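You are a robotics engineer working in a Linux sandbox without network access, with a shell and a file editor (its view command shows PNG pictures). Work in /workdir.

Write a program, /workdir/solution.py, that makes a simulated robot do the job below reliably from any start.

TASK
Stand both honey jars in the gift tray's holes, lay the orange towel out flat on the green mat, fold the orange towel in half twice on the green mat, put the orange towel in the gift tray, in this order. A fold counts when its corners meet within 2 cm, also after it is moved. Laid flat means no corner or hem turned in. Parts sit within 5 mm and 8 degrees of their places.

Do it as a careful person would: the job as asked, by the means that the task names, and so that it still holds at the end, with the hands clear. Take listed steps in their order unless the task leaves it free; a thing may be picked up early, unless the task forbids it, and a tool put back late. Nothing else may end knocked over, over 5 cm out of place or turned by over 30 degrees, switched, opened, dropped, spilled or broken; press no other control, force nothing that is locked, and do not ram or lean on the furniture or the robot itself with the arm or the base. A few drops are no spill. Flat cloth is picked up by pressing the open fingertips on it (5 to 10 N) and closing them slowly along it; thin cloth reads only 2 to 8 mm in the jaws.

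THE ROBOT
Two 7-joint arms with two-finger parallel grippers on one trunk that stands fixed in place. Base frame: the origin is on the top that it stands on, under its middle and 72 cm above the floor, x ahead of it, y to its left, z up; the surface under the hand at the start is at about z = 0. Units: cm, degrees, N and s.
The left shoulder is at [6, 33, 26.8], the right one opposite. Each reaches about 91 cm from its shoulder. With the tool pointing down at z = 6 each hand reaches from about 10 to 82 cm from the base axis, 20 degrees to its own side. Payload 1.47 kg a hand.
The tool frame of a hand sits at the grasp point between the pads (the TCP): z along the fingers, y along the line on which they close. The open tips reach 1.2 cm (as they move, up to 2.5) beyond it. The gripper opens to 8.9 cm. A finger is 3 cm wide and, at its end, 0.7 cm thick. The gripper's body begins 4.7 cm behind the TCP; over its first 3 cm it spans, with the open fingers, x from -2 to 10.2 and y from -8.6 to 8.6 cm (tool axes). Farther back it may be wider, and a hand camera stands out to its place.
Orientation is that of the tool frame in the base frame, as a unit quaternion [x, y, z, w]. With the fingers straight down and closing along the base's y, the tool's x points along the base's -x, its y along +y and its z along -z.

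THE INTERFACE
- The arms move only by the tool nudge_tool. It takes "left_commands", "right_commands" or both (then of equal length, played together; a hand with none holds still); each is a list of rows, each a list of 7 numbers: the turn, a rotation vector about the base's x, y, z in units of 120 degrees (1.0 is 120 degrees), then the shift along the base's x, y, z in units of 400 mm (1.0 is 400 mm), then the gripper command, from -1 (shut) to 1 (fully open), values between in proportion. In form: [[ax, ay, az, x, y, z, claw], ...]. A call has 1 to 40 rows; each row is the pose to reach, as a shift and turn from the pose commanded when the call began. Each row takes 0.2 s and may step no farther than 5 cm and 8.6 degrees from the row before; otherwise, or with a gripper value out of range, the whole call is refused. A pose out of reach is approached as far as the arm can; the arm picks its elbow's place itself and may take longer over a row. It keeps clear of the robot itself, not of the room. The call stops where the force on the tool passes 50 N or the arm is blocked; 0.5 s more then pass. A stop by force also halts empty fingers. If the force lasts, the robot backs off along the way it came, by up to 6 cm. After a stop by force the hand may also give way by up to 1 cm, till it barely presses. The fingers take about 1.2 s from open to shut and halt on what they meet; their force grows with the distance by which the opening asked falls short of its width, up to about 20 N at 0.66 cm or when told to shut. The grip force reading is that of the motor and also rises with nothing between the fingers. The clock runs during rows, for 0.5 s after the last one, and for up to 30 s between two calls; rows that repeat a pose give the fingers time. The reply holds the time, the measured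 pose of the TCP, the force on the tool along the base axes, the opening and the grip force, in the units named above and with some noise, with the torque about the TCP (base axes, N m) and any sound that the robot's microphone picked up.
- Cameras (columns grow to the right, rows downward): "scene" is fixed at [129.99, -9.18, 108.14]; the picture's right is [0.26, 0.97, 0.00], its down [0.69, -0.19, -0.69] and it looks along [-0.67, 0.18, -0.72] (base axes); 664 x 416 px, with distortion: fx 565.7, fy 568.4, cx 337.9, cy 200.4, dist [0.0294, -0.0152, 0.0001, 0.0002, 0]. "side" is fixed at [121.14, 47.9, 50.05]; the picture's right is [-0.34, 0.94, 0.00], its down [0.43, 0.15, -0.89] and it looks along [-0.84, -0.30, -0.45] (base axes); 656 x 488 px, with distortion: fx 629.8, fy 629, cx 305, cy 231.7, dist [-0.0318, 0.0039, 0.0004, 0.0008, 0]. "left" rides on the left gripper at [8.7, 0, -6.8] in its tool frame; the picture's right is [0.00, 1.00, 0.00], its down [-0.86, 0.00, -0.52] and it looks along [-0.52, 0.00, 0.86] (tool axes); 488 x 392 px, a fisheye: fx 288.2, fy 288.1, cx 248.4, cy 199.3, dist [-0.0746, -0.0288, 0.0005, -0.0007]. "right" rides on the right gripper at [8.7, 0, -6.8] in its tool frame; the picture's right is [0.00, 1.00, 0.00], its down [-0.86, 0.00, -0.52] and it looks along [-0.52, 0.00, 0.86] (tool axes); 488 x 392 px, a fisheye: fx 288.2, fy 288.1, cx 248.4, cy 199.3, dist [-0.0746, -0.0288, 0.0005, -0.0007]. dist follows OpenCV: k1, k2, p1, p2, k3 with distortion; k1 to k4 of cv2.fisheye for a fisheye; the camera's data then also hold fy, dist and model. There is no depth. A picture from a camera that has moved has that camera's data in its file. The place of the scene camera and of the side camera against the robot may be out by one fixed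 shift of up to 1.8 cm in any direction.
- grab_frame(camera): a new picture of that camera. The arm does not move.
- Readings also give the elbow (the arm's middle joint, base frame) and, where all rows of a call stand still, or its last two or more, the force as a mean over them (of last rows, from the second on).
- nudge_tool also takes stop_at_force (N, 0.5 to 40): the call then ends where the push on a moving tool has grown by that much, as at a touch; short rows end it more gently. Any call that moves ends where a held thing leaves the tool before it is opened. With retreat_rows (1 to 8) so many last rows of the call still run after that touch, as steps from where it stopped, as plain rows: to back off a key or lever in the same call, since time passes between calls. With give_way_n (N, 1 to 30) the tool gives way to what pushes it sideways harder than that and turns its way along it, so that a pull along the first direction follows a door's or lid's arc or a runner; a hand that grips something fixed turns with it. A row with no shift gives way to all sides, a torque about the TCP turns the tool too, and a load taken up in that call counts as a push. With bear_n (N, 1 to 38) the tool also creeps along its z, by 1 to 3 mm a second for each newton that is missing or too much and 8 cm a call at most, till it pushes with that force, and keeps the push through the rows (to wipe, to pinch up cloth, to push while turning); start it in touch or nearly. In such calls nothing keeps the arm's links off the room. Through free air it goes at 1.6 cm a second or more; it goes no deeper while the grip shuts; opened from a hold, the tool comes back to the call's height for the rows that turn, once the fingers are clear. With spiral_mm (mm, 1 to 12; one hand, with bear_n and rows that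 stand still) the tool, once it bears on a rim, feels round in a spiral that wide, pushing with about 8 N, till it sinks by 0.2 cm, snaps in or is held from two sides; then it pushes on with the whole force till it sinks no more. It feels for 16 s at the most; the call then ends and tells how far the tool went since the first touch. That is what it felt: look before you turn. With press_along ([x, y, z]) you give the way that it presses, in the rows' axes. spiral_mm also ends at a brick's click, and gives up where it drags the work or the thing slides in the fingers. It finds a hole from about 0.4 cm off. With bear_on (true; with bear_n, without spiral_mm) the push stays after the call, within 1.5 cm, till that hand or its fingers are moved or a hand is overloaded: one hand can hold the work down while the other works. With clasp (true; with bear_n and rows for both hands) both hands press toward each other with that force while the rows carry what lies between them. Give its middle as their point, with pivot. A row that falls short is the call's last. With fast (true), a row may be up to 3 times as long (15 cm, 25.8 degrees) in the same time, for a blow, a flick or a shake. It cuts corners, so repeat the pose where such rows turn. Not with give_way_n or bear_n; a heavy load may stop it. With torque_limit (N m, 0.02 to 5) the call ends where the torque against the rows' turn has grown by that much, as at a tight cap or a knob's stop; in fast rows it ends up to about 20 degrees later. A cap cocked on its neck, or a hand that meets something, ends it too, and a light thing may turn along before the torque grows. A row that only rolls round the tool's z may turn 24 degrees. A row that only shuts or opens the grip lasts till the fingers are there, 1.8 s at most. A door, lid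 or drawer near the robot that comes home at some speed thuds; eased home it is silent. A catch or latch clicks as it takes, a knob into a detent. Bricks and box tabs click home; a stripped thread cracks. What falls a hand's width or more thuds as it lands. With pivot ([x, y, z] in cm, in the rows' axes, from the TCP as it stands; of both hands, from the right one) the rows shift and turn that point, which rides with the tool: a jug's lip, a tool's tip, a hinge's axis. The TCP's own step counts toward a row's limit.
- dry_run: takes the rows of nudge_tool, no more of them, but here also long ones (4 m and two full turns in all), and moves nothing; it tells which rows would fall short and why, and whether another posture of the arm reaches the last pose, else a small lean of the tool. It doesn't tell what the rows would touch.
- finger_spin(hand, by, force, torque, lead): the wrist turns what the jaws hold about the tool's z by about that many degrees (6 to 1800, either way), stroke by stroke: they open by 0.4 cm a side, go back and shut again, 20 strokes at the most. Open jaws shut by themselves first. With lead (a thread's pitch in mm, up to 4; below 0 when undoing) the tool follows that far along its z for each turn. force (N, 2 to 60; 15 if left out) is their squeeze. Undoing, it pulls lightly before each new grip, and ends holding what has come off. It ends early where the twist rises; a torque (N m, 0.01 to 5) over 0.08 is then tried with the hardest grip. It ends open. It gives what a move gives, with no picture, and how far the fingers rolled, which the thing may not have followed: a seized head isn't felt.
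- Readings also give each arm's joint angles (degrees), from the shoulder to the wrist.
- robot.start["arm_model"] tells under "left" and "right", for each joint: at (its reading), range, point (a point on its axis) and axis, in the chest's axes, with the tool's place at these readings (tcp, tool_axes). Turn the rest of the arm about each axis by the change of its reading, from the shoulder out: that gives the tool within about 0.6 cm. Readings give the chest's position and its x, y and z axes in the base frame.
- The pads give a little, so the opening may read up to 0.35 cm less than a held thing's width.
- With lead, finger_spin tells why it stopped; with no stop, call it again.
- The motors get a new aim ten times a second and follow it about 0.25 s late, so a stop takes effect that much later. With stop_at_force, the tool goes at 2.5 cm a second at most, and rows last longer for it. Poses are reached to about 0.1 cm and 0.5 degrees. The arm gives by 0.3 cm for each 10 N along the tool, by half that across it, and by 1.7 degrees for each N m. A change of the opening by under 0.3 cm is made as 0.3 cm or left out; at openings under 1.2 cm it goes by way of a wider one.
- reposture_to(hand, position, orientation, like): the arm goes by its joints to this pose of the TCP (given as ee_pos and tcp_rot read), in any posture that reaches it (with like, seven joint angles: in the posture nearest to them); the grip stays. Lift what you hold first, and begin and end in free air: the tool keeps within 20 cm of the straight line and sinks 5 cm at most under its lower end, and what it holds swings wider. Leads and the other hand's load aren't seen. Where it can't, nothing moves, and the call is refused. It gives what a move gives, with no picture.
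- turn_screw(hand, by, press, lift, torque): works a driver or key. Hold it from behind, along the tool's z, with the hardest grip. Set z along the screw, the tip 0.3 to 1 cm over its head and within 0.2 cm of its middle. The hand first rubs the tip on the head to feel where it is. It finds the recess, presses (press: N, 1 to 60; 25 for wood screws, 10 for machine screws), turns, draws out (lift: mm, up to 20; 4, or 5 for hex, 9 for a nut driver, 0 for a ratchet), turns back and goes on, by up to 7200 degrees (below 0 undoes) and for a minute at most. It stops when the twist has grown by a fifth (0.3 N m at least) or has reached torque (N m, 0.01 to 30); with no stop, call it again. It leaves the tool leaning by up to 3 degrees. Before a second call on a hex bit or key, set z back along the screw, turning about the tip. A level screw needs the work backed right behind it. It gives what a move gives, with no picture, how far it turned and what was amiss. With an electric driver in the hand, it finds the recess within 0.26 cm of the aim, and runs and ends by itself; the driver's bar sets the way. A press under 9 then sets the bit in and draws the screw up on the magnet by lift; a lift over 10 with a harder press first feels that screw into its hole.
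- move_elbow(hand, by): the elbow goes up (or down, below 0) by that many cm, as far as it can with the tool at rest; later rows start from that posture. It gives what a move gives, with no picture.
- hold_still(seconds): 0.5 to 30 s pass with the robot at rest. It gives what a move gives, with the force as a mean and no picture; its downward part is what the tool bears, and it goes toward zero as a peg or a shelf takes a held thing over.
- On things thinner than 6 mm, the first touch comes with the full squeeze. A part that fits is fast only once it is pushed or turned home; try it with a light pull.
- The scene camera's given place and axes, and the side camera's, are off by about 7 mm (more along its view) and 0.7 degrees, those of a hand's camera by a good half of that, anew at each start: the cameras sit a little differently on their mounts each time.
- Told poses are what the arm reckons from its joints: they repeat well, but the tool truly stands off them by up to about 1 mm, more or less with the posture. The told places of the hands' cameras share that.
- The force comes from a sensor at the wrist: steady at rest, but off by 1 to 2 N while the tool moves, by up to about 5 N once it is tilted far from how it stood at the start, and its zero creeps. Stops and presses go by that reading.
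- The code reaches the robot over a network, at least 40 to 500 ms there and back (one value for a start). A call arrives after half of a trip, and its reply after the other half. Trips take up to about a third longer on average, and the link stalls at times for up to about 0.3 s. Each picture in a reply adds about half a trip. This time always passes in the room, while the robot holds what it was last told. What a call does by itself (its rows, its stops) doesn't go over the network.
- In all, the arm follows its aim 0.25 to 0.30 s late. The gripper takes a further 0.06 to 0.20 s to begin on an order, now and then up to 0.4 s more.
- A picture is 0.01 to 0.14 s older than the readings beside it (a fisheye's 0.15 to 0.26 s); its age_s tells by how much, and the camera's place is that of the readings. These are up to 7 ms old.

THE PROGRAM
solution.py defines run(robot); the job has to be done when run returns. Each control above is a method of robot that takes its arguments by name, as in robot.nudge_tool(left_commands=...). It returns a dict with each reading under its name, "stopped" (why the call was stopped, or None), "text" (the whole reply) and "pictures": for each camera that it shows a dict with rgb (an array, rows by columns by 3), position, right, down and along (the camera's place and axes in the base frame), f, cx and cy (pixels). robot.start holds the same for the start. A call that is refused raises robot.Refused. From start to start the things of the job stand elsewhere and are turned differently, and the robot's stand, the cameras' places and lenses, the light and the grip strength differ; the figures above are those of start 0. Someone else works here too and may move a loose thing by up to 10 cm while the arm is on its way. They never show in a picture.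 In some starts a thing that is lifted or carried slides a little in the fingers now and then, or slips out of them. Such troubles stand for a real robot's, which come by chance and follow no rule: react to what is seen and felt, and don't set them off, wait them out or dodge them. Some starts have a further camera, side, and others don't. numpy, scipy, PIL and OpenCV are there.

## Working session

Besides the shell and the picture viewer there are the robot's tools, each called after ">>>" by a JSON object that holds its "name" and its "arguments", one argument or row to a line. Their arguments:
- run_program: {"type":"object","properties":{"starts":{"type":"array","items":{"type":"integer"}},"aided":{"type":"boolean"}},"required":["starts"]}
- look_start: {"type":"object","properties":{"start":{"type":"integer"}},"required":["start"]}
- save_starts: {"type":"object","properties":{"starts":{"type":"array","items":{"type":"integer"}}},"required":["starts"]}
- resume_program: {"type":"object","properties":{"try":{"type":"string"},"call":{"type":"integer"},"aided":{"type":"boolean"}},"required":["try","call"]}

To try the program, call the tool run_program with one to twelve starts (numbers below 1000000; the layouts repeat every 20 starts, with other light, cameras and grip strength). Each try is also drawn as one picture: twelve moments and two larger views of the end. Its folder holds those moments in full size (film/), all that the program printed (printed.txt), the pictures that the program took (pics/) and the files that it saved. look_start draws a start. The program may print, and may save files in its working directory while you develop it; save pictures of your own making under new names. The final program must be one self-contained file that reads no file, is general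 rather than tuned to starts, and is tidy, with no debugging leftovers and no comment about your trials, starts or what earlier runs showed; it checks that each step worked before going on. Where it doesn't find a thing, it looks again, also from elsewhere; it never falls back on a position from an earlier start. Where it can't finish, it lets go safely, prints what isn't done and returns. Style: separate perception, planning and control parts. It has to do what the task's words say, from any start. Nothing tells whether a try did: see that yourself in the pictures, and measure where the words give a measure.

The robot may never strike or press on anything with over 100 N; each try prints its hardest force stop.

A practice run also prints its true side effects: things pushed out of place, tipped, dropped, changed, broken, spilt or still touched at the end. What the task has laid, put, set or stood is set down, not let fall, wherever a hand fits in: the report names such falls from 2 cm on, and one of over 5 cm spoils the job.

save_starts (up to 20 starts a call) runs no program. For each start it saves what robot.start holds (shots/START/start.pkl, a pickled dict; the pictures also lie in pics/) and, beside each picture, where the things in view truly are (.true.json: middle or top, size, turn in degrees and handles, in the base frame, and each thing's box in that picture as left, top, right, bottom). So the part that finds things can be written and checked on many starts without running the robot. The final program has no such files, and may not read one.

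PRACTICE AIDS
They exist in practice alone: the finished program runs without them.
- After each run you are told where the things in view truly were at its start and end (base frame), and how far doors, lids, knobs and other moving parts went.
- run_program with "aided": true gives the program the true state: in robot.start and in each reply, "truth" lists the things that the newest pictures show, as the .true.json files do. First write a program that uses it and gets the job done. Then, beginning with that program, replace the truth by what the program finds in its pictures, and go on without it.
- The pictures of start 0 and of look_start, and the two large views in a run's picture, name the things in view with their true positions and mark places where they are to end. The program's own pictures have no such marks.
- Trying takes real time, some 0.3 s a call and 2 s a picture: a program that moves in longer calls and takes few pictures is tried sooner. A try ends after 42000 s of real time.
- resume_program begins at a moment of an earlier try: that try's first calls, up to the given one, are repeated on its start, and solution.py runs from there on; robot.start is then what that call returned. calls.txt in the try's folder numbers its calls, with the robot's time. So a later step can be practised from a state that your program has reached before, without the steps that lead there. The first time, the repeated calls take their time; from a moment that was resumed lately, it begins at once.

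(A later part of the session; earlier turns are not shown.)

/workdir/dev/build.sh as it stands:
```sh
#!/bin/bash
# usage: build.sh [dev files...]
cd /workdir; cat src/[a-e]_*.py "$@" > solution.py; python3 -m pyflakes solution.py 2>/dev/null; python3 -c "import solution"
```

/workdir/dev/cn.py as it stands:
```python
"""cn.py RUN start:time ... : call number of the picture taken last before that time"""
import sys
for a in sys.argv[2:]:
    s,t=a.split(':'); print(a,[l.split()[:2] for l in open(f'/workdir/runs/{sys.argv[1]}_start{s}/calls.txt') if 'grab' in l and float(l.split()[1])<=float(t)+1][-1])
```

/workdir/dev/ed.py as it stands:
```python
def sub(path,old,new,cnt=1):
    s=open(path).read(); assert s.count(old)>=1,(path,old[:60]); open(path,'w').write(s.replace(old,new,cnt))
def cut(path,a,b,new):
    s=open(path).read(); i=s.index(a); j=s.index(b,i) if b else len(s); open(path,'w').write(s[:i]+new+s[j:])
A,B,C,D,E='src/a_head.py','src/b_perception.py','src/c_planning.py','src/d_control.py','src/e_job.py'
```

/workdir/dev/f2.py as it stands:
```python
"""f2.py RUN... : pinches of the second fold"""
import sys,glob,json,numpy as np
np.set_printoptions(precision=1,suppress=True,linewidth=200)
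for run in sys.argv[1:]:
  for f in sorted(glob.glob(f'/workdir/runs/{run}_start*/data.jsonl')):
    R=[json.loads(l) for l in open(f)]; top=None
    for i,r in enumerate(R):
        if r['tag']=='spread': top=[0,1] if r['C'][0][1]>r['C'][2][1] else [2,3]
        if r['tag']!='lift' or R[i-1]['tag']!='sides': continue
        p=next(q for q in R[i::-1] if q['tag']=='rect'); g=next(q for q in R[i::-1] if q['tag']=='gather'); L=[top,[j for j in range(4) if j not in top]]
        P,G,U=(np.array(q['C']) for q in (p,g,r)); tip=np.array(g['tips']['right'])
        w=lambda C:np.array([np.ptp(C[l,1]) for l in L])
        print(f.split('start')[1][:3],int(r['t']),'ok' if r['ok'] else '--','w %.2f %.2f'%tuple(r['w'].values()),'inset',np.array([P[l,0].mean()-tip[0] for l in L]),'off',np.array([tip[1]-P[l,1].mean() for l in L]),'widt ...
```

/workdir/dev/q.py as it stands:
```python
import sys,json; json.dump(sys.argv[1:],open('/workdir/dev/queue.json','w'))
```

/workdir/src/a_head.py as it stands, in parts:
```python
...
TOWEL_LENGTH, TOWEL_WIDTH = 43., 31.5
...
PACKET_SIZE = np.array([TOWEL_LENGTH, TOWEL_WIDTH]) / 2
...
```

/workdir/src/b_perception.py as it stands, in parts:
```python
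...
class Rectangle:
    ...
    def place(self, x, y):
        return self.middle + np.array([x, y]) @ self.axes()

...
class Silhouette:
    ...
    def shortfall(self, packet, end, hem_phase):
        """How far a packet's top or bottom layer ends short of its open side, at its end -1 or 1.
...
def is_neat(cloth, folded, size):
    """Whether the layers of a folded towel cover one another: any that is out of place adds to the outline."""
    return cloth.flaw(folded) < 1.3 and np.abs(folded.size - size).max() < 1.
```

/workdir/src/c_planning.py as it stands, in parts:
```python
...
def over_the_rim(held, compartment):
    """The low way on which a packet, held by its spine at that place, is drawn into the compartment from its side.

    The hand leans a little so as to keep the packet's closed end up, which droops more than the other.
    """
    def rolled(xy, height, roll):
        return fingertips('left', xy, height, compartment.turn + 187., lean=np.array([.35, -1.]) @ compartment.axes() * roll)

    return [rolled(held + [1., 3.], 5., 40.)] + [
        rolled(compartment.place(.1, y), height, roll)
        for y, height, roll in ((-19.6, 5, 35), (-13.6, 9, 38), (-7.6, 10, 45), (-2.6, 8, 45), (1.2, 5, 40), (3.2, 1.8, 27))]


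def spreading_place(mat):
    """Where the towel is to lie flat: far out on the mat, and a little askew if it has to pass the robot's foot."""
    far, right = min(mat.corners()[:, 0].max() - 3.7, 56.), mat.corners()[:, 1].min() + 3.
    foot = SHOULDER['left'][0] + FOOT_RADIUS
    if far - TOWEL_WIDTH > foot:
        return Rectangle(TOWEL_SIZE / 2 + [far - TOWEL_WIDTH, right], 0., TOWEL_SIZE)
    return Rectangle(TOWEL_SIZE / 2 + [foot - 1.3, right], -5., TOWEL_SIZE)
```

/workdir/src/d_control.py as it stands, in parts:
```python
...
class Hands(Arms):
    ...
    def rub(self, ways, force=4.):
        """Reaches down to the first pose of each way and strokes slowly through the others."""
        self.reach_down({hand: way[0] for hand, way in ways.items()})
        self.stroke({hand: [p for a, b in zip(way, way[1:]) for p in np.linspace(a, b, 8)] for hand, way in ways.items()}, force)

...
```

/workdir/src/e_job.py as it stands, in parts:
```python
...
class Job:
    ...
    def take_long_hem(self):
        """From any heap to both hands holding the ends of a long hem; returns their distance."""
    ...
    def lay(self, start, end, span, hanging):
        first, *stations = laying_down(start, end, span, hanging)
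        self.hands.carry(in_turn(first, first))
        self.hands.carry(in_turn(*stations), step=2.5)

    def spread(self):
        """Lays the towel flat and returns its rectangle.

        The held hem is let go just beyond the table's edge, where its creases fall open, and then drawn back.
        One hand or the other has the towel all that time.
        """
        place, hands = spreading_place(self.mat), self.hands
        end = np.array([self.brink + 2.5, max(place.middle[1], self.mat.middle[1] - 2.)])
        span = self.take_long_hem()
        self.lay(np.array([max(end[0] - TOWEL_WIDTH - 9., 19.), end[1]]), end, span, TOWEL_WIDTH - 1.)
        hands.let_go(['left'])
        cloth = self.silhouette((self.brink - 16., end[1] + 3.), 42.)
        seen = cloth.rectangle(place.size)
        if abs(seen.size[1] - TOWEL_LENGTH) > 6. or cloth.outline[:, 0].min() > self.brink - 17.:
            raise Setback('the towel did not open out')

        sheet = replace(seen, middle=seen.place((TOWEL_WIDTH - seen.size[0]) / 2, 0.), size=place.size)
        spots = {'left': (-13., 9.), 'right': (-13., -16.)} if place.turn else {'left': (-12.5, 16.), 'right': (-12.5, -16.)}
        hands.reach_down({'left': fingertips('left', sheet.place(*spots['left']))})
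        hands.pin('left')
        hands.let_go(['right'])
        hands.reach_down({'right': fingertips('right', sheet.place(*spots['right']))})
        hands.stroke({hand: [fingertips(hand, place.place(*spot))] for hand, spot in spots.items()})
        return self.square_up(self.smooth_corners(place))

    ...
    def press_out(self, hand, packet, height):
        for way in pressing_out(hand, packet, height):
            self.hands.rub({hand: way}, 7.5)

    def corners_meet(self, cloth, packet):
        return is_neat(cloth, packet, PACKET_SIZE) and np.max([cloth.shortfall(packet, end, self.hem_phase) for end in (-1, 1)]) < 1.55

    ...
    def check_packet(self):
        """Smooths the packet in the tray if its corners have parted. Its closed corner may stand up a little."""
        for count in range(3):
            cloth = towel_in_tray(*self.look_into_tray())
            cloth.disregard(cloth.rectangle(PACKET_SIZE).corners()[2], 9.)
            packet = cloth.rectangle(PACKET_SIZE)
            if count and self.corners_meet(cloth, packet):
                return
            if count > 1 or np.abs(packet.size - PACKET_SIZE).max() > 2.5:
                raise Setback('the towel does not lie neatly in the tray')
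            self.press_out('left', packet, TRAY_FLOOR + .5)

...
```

```bash
cd /workdir; python3 dev/s.py 114 | sed -E 's/<1[01]\.[0-9]?,1[01]\.[0-9]?> //g'
```

```text
140: !!take_jar:not in the fingers@65 RIGHT_JAR w72 t1 w19 tr t1 w34 S47 t0 w15/23 S40 [31.5x42.6 f0.5 o0.90@339] [31.6x43.0 f0.6 o0.99@371] Rr iron iron [31.5x43.2 f0.4 o1.00@420] [31.3x43.5 f0.3 o1.00@438] sq0.9 SPREAD w23/23 Rl Rr [21.6x31.5 f0.3 F1=0.4,0.5@493] <15.9,15.9> [21.4x31.6 f0.2 F1=0.4,0.6@514] w46/49 <12.9,13.1> <13.1,12.5> Rl [16.2x22.2 f0.7 F2=2.5@564] pr1.8 Rr [22.0x16.2 f0.6 F2=1.8@625] sf(1.4,0.1) sf(0.3,0.8) [22.0x16.2 f0.6 F2=1.8@638] w91 ta1.7 [21.2x16.3 f0.6 F2=1.5@690] [21.5x16.5 f0.4 F2=1.5@690] pr1.1 [21.4x16.1 f0.5 F2=1.1@716] [21.4x16.2 f0.4 F2=1.1@716] sf(0.8,0.7) sf(0.2,-15.1) PACK Rl END@726 1.1 z1
141: w64 t2 w23 tr t0 w29 S47 t0 w23/29 S38 [31.5x42.6 f1.1 o0.89@279] [31.6x43.2 f0.8 o0.99@309] Rr Rl iron iron [31.5x43.3 f0.4 o1.00@360] [31.2x43.5 f0.4 o0.98@377] sq1.0 SPREAD w23/29 Rl Rr [21.6x31.6 f0.3 F1=0.4,0.6@430] <16.,15.9> [21.3x31.6 f0.4 F1=0.5,0.6@450] w44/56 <12.9,12.1> <13.,12.1> Rl [16.2x22.1 f0.6 F2=1.4@498] pr3.6 Rr [22.4x16.4 f1.3 F2=3.6@556] pr3.7 [22.3x16.5 f1.5 F2=3.7@582] !!fold_twice:folds do not meet@582 keep 
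    t21 w29 t3 w48 tr t0 w33 S47 t6 w33/33 S39 !!spread:where it should be@766 Rl keep END@796 18.5 z1
143: w65 t2 w24 tr t0 w31 S47 t0 w24/24 S36 [31.5x42.6 f1.2 o0.88@269] [31.6x43.1 f0.5 o0.98@299] Rr Rl iron iron [31.5x43.2 f0.5 o1.00@349] [31.1x43.5 f0.4 o0.97@367] sq1.6 SPREAD w29/24 Rl Rr [21.6x31.5 f0.4 F1=0.4,0.2@422] <16.,16.1> [21.4x31.6 f0.2 F1=0.3,0.3@443] w36/43 <12.8,12.7> <13.2,12.7> Rl [16.4x22.0 f0.7 F2=2.5@491] pr1.4 Rr [21.9x16.3 f0.4 F2=1.5@550] sf(1.4,0.3) sf(0.4,0.9) [22.0x16.3 f0.3 F2=1.5@563] w79 ta1.5 [21.0x16.2 f0.6 F2=1.7@616] [21.2x16.4 f0.4 F2=1.7@616] pr1.4 [21.2x16.2 f0.8 F2=1.4@643] [21.3x16.4 f0.6 F2=1.4@643] sf(1.7,1.3) sf(0.2,-15.0) pr1.2 [21.2x16.0 f0.5 F2=1.2@669] [21.2x16.1 f0.6 F2=1.2@669] sf(0.5,0.4) sf(0.2,-15.4) PACK END@677 1.2 z1
144: w64 t1 w28 tr t0 w23 S47 t0 w28/23 S28 Rr keep !!take_long_hem:hold a long hem@254 keep 
    t1 w64 S47 t0 w16/32 S34 [20.9x41.1 f1.8 o0.77@348] [31.6x43.0 f0.8 o0.99@375] iron [31.1x43.3 f0.6 o0.98@397] sq0.6 SPREAD w32/28 Rl Rr [21.5x31.4 f0.3 F1=0.5,0.9@453] <15.8,15.8> [21.4x31.5 f0.2 F1=0.4,0.4@472] w39/64 <12.8,12.7> Rl [16.3x21.6 f0.2 F2=0.8@517] pr0.8 Rr [21.6x16.2 f0.2 F2=0.8@572] sf(0.7,0.4) sf(0.4,0.6) [21.6x16.2 f0.2 F2=0.8@584] w76 ta0.9 [19.9x15.9 f2.2 F2=0.7@632] [20.7x15.9 f0.5 F2=0.7@632] pr0.7 [19.9x15.8 f2.2 F2=0.7@656] [20.6x15.9 f0.5 F2=0.7@656] sf(0.4,0.2) sf(0.3,-15.8) PACK Rl END@667 0.7 z1
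146: w59 t0 w20 tr t0 w25 S47 t0 w28/25 S35 [22.8x42.3 f0.7 o0.86@258] [31.6x43.0 f0.5 o1.00@287] Rl Rr iron [31.5x43.1 f0.3 o1.00@319] sq1.4 SPREAD w28/28 Rl Rr [21.5x31.6 f0.3 F1=0.6,0.5@371] <15.9,15.9> [21.3x31.5 f0.2 F1=0.4,0.4@391] w39/48 <12.9,12.2> Rl [16.5x21.8 f1.1 F2=2.6@441] pr2.6 Rr [21.9x16.6 f1.0 F2=2.6@497] sf(1.3,1.9) sf(0.5,0.8) pr2.5 [21.9x16.6 f0.9 F2=2.5@520] sf(1.3,2.0) sf(0.4,0.8) !!fold_twice:folds do not meet@520 keep 
    t20 w36 t13 w36 tr t8 w25 tr t0 w25 tr t2 w31 S47 t0 w25/17 S35 [31.5x42.6 f0.5 o0.90@803] [31.5x43.1 f1.2 o0.98@833] iron iron iron [31.4x43.2 f0.3 o0.99@886] [31.4x43.4 f0.2 o0.99@903] sq0.8 SPREAD w25/28 Rl Rr [21.6x31.6 f0.2 F1=0.3,0.2@955] <15.9,15.9> [21.3x31.6 f0.2 F1=0.3,0.2@974] w48/48 <13.,12.7> <12.7,12.5> Rl [16.2x22.2 f1.0 F2=2.8@1025] pr2.6 Rr [21.8x16.2 f1.2 F2=2.5@1082] sf(1.6,0.4) sf(0.3,0.9) pr2.1 [21.7x16.2 f0.9 F2=2.1@1105] sf(1.2,0.8) sf(0.2,0.9) [21.8x16.2 f0.9 F2=2.1@1118] w64 ta1.9 [21.2x16.1 f0.9 F2=1.8@1171] [21.6x16.4 f0.8 F2=1.8@1171] pr1.3 [21.3x16.0 f0.9 F2=1.3@1197] [21.6x16.2 f0.8 F2=1.3@1197] sf(1.3,0.9) sf(0.2,-14.9) PACK END@1205 1.3 z1
147: w64 t0 w26 tr t3 w35 S40 t3 w122/35 S40 !!spread:where it should be@301 Rl keep 
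    t5 w45 tr t3 w38 S40 t0 w45/32 S29 keep !!take_long_hem:hold a long hem@455 keep 
    t8 w45 tr t2 Rr t3 w32 tr t1 w29 S45 t1 w32/29 S36 [19.0x42.2 f1.5 o0.75@682] [31.4x42.7 f2.0 o0.98@713] iron [30.7x43.0 f2.3 o0.97@739] !!spread:does not lie flat@739 Rl END@747 52.8 z0
149: w64 t0 w20 tr t0 w28 S47 t0 w16/28 S40 [31.5x42.8 f0.4 o0.92@289] [31.5x43.0 f0.5 o1.00@321] Rr Rl iron iron [31.2x42.9 f0.4 o0.98@374] [31.3x43.4 f0.4 o1.00@392] sq0.5 SPREAD w28/24 Rl Rr [21.5x31.7 f0.2 F1=0.7,1.1@462] <16.,15.9> [21.4x31.7 f0.4 F1=0.6,1.1@484] w44/120 <13.5,12.4> <13.9,13.4> UNEVEN@508 [21.7x25.9 f1.1 F1=2.0,1.0@521] <13.7,12.3> <13.2,13.3> [21.7x30.8 f1.2 F1=2.0,1.2@539] <16.8,15.3> <15.,14.8> [21.8x32.0 f0.8 F1=2.0,1.1@558] <16.8,15.4> <16.3,16.> w40/120 <13.9,13.2> <13.7,13.7> UNEVEN@579 [21.9x25.8 f1.4 F1=2.5,1.0@592] <12.8,12.9> <13.1,13.5> [21.7x31.0 f0.8 F1=1.9,1.5@610] <16.5,15.8> <15.6,14.8> [21.7x32.3 f0.7 F1=1.9,1.7@628] <16.5,15.8> <17.1,15.8> w40/120 <12.9,12.8> <14.,14.> UNEVEN@649 !!fold:not come up evenly@656 END@669 26.6 z0
150: !!move_jar:thing left the tool@95 RIGHT_JAR w61 t1 w24 tr t1 w40 S46 t0 w24/29 S38 [31.5x42.5 f1.0 o0.89@342] stop(stop: fell short)@368 [31.3x43.1 f0.6 o0.98@373] Rr Rl iron iron [31.4x43.2 f0.4 o0.99@426] [31.2x43.5 f0.4 o0.98@443] sq1.2 SPREAD w29/24 Rl Rr [21.6x31.4 f0.4 F1=0.3,0.8@500] <16.1,15.9> [21.4x31.6 f0.5 F1=0.5,0.8@520] w35/45 <12.9,12.5> <13.1,12.7> Rl [16.3x22.2 f0.7 F2=2.2@566] pr1.6 Rr [22.0x16.2 f0.6 F2=1.6@623] sf(1.2,0.3) sf(0.3,0.9) [22.0x16.2 f0.6 F2=1.6@636] w91 ta1.4 [21.1x16.1 f0.6 F2=1.1@688] [21.3x16.3 f0.4 F2=1.1@688] pr1.0 [21.1x16.0 f0.5 F2=1.0@713] [21.1x16.2 f0.3 F2=1.0@713] sf(0.6,0.5) sf(0.2,-15.2) PACK Rl END@723 1.0 z1
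151: !!take_jar:something beside the jar@89 RIGHT_JAR w75 t0 w27 tr t1 w37 S47 t0 w27/24 S36 [31.5x42.6 f0.4 o0.87@315] [31.5x43.1 f0.4 o0.99@344] Rr [31.1x43.4 f0.5 o0.99@369] sq1.4 SPREAD w24/27 Rl Rr [21.6x31.4 f0.4 F1=0.6,0.7@429] <16.1,15.9> [21.5x31.6 f0.3 F1=0.3,0.6@449] w37/51 <13.,12.3> <12.9,12.9> Rl [16.1x21.6 f0.3 F2=0.9@495] pr0.9 Rr [21.6x16.1 f0.4 F2=1.0@551] sf(0.6,0.9) sf(0.1,0.6) [21.6x16.1 f0.3 F2=1.0@564] w75 ta1.0 [20.7x16.2 f0.6 F2=0.9@613] [21.0x16.4 f0.3 F2=0.9@613] pr1.0 [20.8x16.1 f0.5 F2=1.0@637] [21.0x16.3 f0.2 F2=1.0@637] sf(0.7,0.9) sf(0.1,-15.1) PACK Rl END@646 1.0 z1
154: w131 t1 w29 tr t0 w23 S47 t0 w16/29 S40 [31.5x42.7 f0.7 o0.90@275] [31.6x43.2 f0.6 o0.99@304] iron [31.6x43.2 f0.4 o0.99@327] [31.4x43.6 f0.4 o1.00@345] sq0.5 SPREAD w29/29 Rl Rr [21.6x31.7 f0.3 F1=0.3,0.9@399] <15.9,15.9> [21.4x31.8 f0.4 F1=0.3,0.8@420] w43/43 <13.1,12.8> <13.2,12.2> Rl [16.3x22.3 f0.9 F2=2.3@470] pr1.2 Rr [22.0x16.3 f0.6 F2=1.3@529] sf(1.2,0.4) sf(0.3,0.9) [22.0x16.2 f0.5 F2=1.3@542] w76 ta1.3 [20.2x16.1 f1.2 F2=1.0@592] [20.8x16.3 f0.5 F2=1.0@592] pr0.9 [20.2x16.1 f1.1 F2=0.9@618] [20.8x16.3 f0.6 F2=0.9@618] sf(1.5,1.0) sf(0.6,-14.9) PACK Rl END@627 0.9 z1
157: w67 t1 w32 tr t0 w23 S47 t0 w27/27 S35 !!spread:where it should be@284 Rl keep 
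    t7 w23 tr t9 w107 S38 Rl keep t0 w21 tr t2 w32 S46 t3 w21/27 S35 [31.5x40.4 f1.3 o0.68@522] [29.8x42.1 f2.9 o0.90@552] Rr Rl iron iron [29.7x42.4 f2.9 o0.91@600] !!spread:does not lie flat@600 Rl END@607 51.2 z0
158: w64 t1 !!gather:the fingers are empty@168 t2 w24 tr t0 !!gather:the fingers are empty@231 t0 w32 S39 t1 w32/24 S34 [31.5x42.4 f0.6 o0.84@323] [31.6x43.1 f1.1 o1.00@353] Rr iron [31.6x43.2 f0.3 o1.00@385] sq0.7 SPREAD w24/32 Rl Rr [21.6x31.6 f0.3 F1=1.2,0.2@443] <15.7,15.8> [21.5x31.6 f0.2 F1=1.2,0.3@464] w45/40 <12.8,12.5> <12.1,12.8> Rl [16.0x21.8 f0.3 F2=0.7@512] pr0.7 Rr [21.7x16.0 f0.2 F2=0.7@572] sf(0.3,0.6) sf(0.2,0.5) [21.7x16.0 f0.2 F2=0.7@585] w80 ta0.7 [20.9x15.9 f1.8 F2=0.7@635] [21.1x16.3 f1.5 F2=0.7@635] pr1.3 [21.1x16.8 f1.5 F2=1.3@660] [21.1x18.0 f1.4 F2=1.3@660] pr1.2 [21.1x16.8 f1.8 F2=1.2@684] [21.1x18.3 f1.4 F2=1.2@684] !!pack:neatly in the tray@684 Rl END@694 1.2 z1
```

```bash
cd /workdir; cp -r src /tmp/src114; cat dev/pv.py; python3 dev/pv.py 114 3 520 36 147:301 147:682 147:713 157:284 157:522 157:552; for s in 140 143 144 146 150 151 154 158; do grep -A9 take_spine runs/114_start$s/log.txt | grep rectangle | head -2 | tail -1; done
```

```text
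"""pv.py RUN cols w reach start:time[:x:y | :corner] ... : plan views (x right, y down) of the picture taken last before that time; reach 0 = raw"""
exec(open('/workdir/dev/lib.py').read())
ims=[]; reach=float(sys.argv[4])
for a in sys.argv[5:]:
    s,t,*xy=a.split(':'); run=sys.argv[1]
    if '_' in s: run,s=s.split('_')
    d=kept_at(run,s,float(t)); v=d['view']; C=d['C']
    if reach:
        c=np.array(xy,float) if len(xy)==2 else C[int(xy[0]),:2] if xy else v.origin[:2]
        p=Plan(v,c,reach,.3,reach/200); im=show(p)
        for i,q in enumerate([] if C is None else C): cv2.circle(im,px(p,q[:2]),3,(255,0,0),-1)
    else: im=v.picture['rgb'][:,:,::-1].copy()
    cv2.putText(im,f'{s}:{t}',(4,20),0,.7,(0,0,255),2); ims.append(im)
mont(ims,'/workdir/dev/m.png',int(sys.argv[2]),int(sys.argv[3]))
 690.9   rectangle R([47.4 47.5] 1.0 [21.5 16.5] -3.4)
 616.0   rectangle R([47.7 42.5] 2.6 [21.2 16.4] -3.3)
 632.0   rectangle R([48.3 42.5] -0.2 [20.7 15.9] 0.2)
1171.4   rectangle R([47.5 42.3] 8.3 [21.6 16.4] -5.5)
 688.6   rectangle R([42.8 48. ] 0.1 [21.3 16.3] -2.8)
 613.3   rectangle R([43.6 52.6] 4.9 [21.  16.4] -2.3)
 592.7   rectangle R([42.9 52.3] 1.5 [20.8 16.3] -3.2)
 635.9   rectangle R([43.4 47.3] 3.1 [21.1 16.3] -0.6)
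```

View /workdir/dev/m.png

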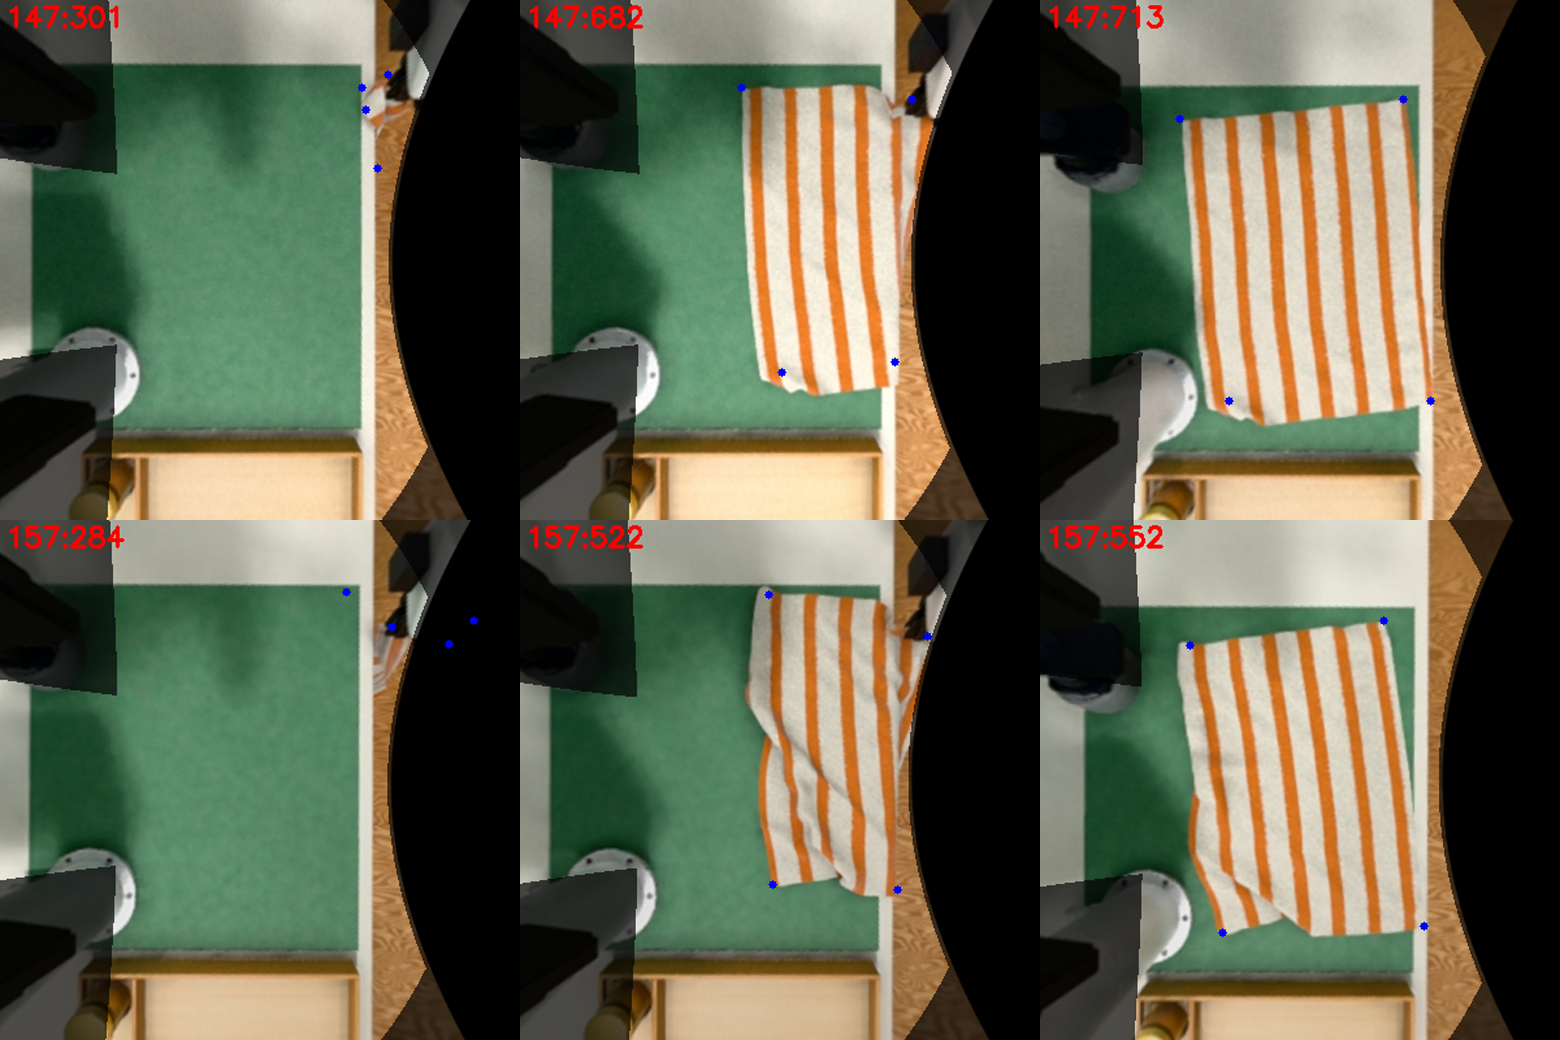

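```bash
cd /workdir && awk '$1>495 && $1<530' runs/114_start141/log.txt | grep -v "sides\|flaw" | sed -E 's/ +/ /g'| cut -c1-200;  awk '$1>440 && $1<470 || $1>1024 && $1<1055' runs/114_start146/log.txt | grep "fold\|stroke" | sed -E 's/ +/ /g'| cut -c1-200; python3 dev/f2.py 114; python3 dev/pv.py 114 4 400 17 141:498 141:556 146:441 146:497 146:1025 146:1082 149:484 149:521; python3 dev/cn.py 114 157:262 149:485;  awk '$1>250 && $1<285' runs/114_start157/log.txt | cut -c1-100
```

```text
 498.1 rectangle R([46. -0.2] -1.5 [16.2 22.1] 0.9)
 498.1 fold R([46. -0.2] -1.5 [16.2 22.1] 0.9) l[41.1,0.1,18.8] w8.88 r[31.0,-51.2,28.0] w8.88 C[[53.6,-10.6,0.1],[52.8,-11.4,0.9],[53.9,-10.8,0.6],[53.8,-10.5,0.4]] o0.27 top2.1 d[1.4,1.3,0.4,0.4,0.6
 517.2 stroke l[31.0,51.1,28.0] w8.88 r[43.0,-9.2,7.9] w7.44 C[[54.1,-10.4,0.1],[51.2,-12.1,1.3],[54.4,-10.6,1.1],[54.3,-10.3,0.4]] o0.26 top6.2 d[3.6,3.5,0.8,0.4,1.1,3.7] m[46.5,-0.4]
 529.1 stroke l[31.0,51.1,28.0] w8.88 r[47.8,-9.4,7.8] w8.00 C[[54.3,-10.3,0.1],[51.6,-12.3,0.3],[54.6,-10.5,1.1],[54.5,-10.3,0.4]] o0.27 top2.1 d[3.4,3.6,0.7,0.4,1.1,3.5] m[46.3,-0.5]
 529.1 press_out l[31.0,51.1,28.0] w8.88 r[47.8,-9.4,7.8] w8.00 C[[54.3,-10.3,0.1],[51.6,-12.3,0.3],[54.6,-10.5,1.1],[54.5,-10.3,0.4]] o0.27 top2.1 d[3.4,3.6,0.7,0.4,1.1,3.5] m[46.3,-0.5]
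 441.8 fold R([46.5 -0.5] -2.7 [16.5 21.8] 1.4) l[41.2,0.0,18.7] w8.88 r[30.9,-51.1,28.0] w8.88 C[[53.1,-11.9,0.6],[52.6,-11.8,0.1],[54.5,-10.7,0.4],[54.5,-10.2,1.0]] o0.27 top3.1 d[0.7,2.2,0.8,2.2,1.
 460.0 stroke l[31.0,51.2,28.0] w8.88 r[43.1,-9.4,7.7] w7.48 C[[55.3,-10.9,0.6],[54.8,-10.9,0.1],[56.6,-9.6,0.4],[56.4,-9.2,1.1]] o0.27 top3.1 d[0.7,2.2,0.8,2.1,1.8,2.5] m[47.5,-0.5]
1025.4 fold R([46.7 -0.6] -1.7 [16.2 22.2] 0.5) l[41.2,0.0,18.8] w8.88 r[31.0,-51.2,28.0] w8.88 C[[54.2,-11.1,0.1],[54.2,-10.6,1.8],[52.2,-12.4,1.1],[53.6,-10.9,0.1]] o0.27 top1.9 d[1.8,2.8,2.3,0.6,2.
1044.3 stroke l[31.0,51.2,28.0] w8.88 r[43.5,-9.6,7.7] w7.53 C[[54.5,-11.0,0.1],[54.5,-10.5,1.7],[52.8,-12.3,1.1],[53.9,-10.8,0.1]] o0.27 top2.0 d[1.7,2.5,2.1,0.6,2.4,1.7] m[46.8,-0.6]
1054.4 stroke l[31.0,51.2,28.0] w8.88 r[48.3,-9.8,7.7] w8.01 C[[54.8,-10.8,0.2],[54.9,-10.4,1.4],[53.1,-12.2,0.9],[54.2,-10.6,0.1]] o0.27 top2.0 d[1.3,2.6,2.1,0.6,2.3,1.5] m[47.0,-0.5]
140 534 ok w 0.46 0.49 inset [1.5 1.5] off [ 0.2 -0.1] width [31.7 31.5] gather [5.1 4.1] lift [8.1 7.1]
141 470 ok w 0.44 0.56 inset [1.4 1.4] off [ 0.1 -0.2] width [31.4 31.5] gather [5.  5.4] lift [7.7 8.1]
143 462 ok w 0.36 0.43 inset [1.5 1.5] off [ 0.1 -0.2] width [31.7 31.7] gather [5.2 4. ] lift [8.1 6.9]
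144 490 ok w 0.39 0.64 inset [1.2 1.5] off [0.1 0. ] width [31.8 31.5] gather [4.5 4.3] lift [6.8 6.6]
146 414 ok w 0.39 0.48 inset [1.3 1.4] off [-0.1  0.2] width [31.5 31.5] gather [6.2 5.6] lift [9.5 8.5]
146 997 ok w 0.48 0.48 inset [1.5 1.4] off [ 0. -0.] width [31.4 31.7] gather [5.6 4.7] lift [8.1 7.4]
149 508 -- w 0.44 1.20 inset [1.5 1.6] off [ 0.5 -0. ] width [31.7 31.8] gather [4.6 4.3] lift [7.3 6.3]
149 579 -- w 0.40 1.20 inset [2.1 1.6] off [ 0.9 -0.2] width [30.2 31.3] gather [4.2 3.5] lift [6.2 5.6]
149 649 -- w 0.40 1.20 inset [2.4 2.3] off [ 1.1 -0.4] width [31.  31.2] gather [3.9 3.6] lift [6.3 4.8]
150 539 ok w 0.35 0.45 inset [1.4 1.5] off [ 0.2 -0.1] width [31.7 31.6] gather [5.1 3.9] lift [8.3 7.2]
151 469 ok w 0.37 0.51 inset [1.4 1.5] off [ 0.2 -0.2] width [31.9 31.6] gather [4.5 3.8] lift [7.1 6.4]
154 443 ok w 0.43 0.43 inset [1.5 1.6] off [ 0.1 -0.2] width [31.8 31.6] gather [5.2 4.2] lift [8.3 7.3]
158 484 ok w 0.45 0.40 inset [1.5 1.7] off [-0.2  0.1] width [31.3 31.7] gather [4.7 4. ] lift [7.5 6.8]
157:262 ['88', '243.0']
149:485 ['159', '484.6']
 262.9    gather  l[21.7,30.6,3.6] w0.27 r[29.6,1.1,4.3] w0.27 C[[23.0,30.7,2.1],[37.1,17.4,0.5],[23
 271.0    stretch 35.47 l[30.0,32.4,36.5] w0.32 r[30.0,-3.3,36.5] w0.27 C[[31.6,32.3,35.4],[34.1,8.6
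 271.0   take_long_hem 35.47
 280.6   let_go  l[47.4,32.2,9.3] w4.03 r[47.5,-3.3,3.3] w0.27 C[[63.5,-4.1,-37.0],[42.8,-8.1,-48.7]
 284.1  !! spread the towel is not where it should be l[22.0,17.4,33.4] w8.84 r[47.5,-3.3,3.4] w0.27
```

View /workdir/dev/m.png

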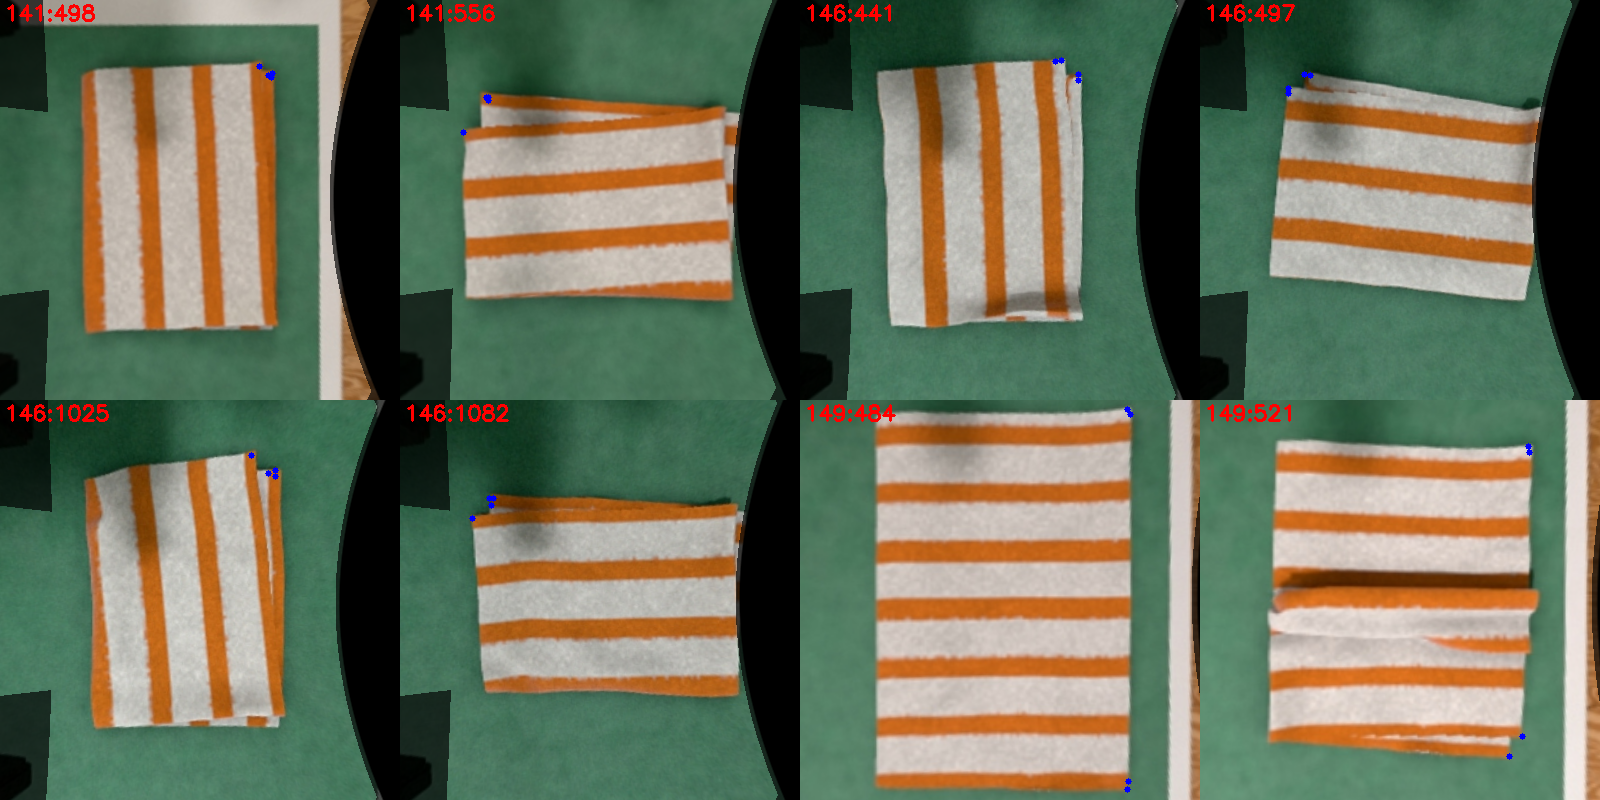

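```bash
cd /workdir && python3 - <<'EOF'
exec(open('dev/ed.py').read())
sub(C,'def spreading_place(','''def laying_lane(mat, brink):
    """The start and end of the way on which the towel is laid; on a short table it starts between the arms."""
    end = np.array([brink + 2.5, mat.middle[1] - 1.])
    if end[0] - TOWEL_WIDTH < 23.:
        return np.array([11., 1.]), np.array([end[0], 3.])
    return np.array([max(end[0] - TOWEL_WIDTH - 9., 19.), end[1]]), end


def spreading_place(''')
sub(E,'''        place, hands = spreading_place(self.mat), self.hands
        end = np.array([self.brink + 2.5, max(place.middle[1], self.mat.middle[1] - 2.)])
        span = self.take_long_hem()
        self.lay(np.array([max(end[0] - TOWEL_WIDTH - 9., 19.), end[1]]), end, span, TOWEL_WIDTH - 1.)
''','''        hands, place, (start, end) = self.hands, spreading_place(self.mat), laying_lane(self.mat, self.brink)
        self.lay(start, end, self.take_long_hem(), TOWEL_WIDTH - 1.)
''')
sub(E,"{'left': (-13., 9.), 'right': (-13., -16.)} if place.turn","{'left': (-6., 17.), 'right': (-12.5, -14.)} if place.turn")
sub(C,"compartment.turn + 187., lean","compartment.turn + 185.5, lean")
sub(C,"compartment.place(.1, y)","compartment.place(.3, y)")
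sub(C,'(1.2, 5, 40), (3.2, 1.8, 27)','(1.8, 5, 40), (4.2, 1.8, 27)')
sub(E,"self.hands.rub({hand: way}, 7.5)","self.hands.rub({hand: way}, 6.5)")
sub(E,'''    def corners_meet(self, cloth, packet):
        return is_neat(cloth, packet, PACKET_SIZE) and np.max([cloth.shortfall(packet, end, self.hem_phase) for end in (-1, 1)]) < 1.55''','''    def corners_meet(self, cloth, packet, within=1.55):
        shortfalls = [cloth.shortfall(packet, end, self.hem_phase) for end in (-1, 1)]
        return is_neat(cloth, packet, PACKET_SIZE) and np.max(shortfalls) < within''')
sub(E,"if count and self.corners_meet(cloth, packet):","if self.corners_meet(cloth, packet, 1.55 if count else 1.):")
EOF
dev/build.sh dev/trace.py dev/y6.py; grep -n "27[01]\.[0-9] s" runs/114_start157/calls.txt; python3 dev/q.py "restore('114_start157');H.aim['left'][6]=H.aim['right'][6]=0.;J.take_long_hem=lambda:35.47;J.spread()"
```

```text
95:95 271.0 s nudge_tool
```

>>> {"name": "resume_program", "arguments": {
  "try": "114_start157",
  "call": 95,
  "aided": true
}}

```text
start 157: the program ran to its end; ended at 287 s after 7 calls; force stops 0; side effects: gift towel is still touched; picture: runs/115_start157/film.png
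truly, at the start (base frame, cm): little honey jar middle [18.4, 22.1, 3.8], turned 60.0 degrees; little honey jar middle [24.8, 31.5, 3.8], turned 77.0 degrees; orange towel middle [29.5, -17.0, 2.1], its own corners [[18.7, -26.2, 0.6], [20.3, -17.8, 0.1], [41.4, -11.7, 0.7], [25.2, -21.2, 5.6]], 20% lying open; green mat top [20.0, 15.5, 0.0], turned 90.0 degrees; gift tray top [27.5, 53.0, 0.5], turned 90.0 degrees; gift tray middle [24.0, 53.0, 1.8], turned 90.0 degrees
truly, at the end (base frame, cm): little honey jar middle [9.7, 59.9, 4.3], turned -177.0 degrees; little honey jar middle [9.6, 46.0, 4.3], turned 155.0 degrees; orange towel middle [48.1, -14.5, -24.8], its own corners [[52.5, -19.2, -38.9], [48.9, -16.4, -50.1], [50.0, -8.9, -25.3], [47.4, -15.4, 0.0]], 12% lying open; green mat top [20.0, 15.5, 0.0], turned 90.0 degrees; gift tray top [27.5, 53.0, 0.5], turned 90.0 degrees
```

```bash
cd /workdir && sed -E 's/ +/ /g' runs/115_start157/log.txt | cut -c1-280; ls keep/115_start157/*.jpg
```

```text
 282.9 let_go l[47.4,20.7,9.4] w3.97 r[47.4,-14.8,3.3] w0.27 C[[54.0,-8.8,-38.4],[54.1,-4.8,-47.2],[45.7,-4.5,-24.6],[47.4,-15.4,0.0]] o0.13 top1.7 d[9.7,24.1,27.0,39.5,16.7,48.8] m[48.6,-11.1]
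 286.5 !! spread the towel is not where it should be l[21.9,6.0,33.4] w8.88 r[47.4,-14.8,3.3] w0.27 C[[51.5,-18.1,-39.0],[48.9,-16.2,-50.1],[49.6,-9.1,-25.4],[47.4,-15.4,0.0]] o0.12 top1.7 d[11.6,25.7,26.3,39.3,16.4,50.1] m[48.0,-14.4]
 286.5 > !! the towel is not where it should be
 286.5 END l[21.9,6.0,33.4] w8.88 r[47.4,-14.8,3.3] w0.27 C[[51.5,-18.1,-39.0],[48.9,-16.2,-50.1],[49.6,-9.1,-25.4],[47.4,-15.4,0.0]] o0.12 top1.7 d[11.6,25.7,26.3,39.3,16.4,50.1] m[48.0,-14.4] cpu 1
keep/115_start157/0286.5.jpg
```

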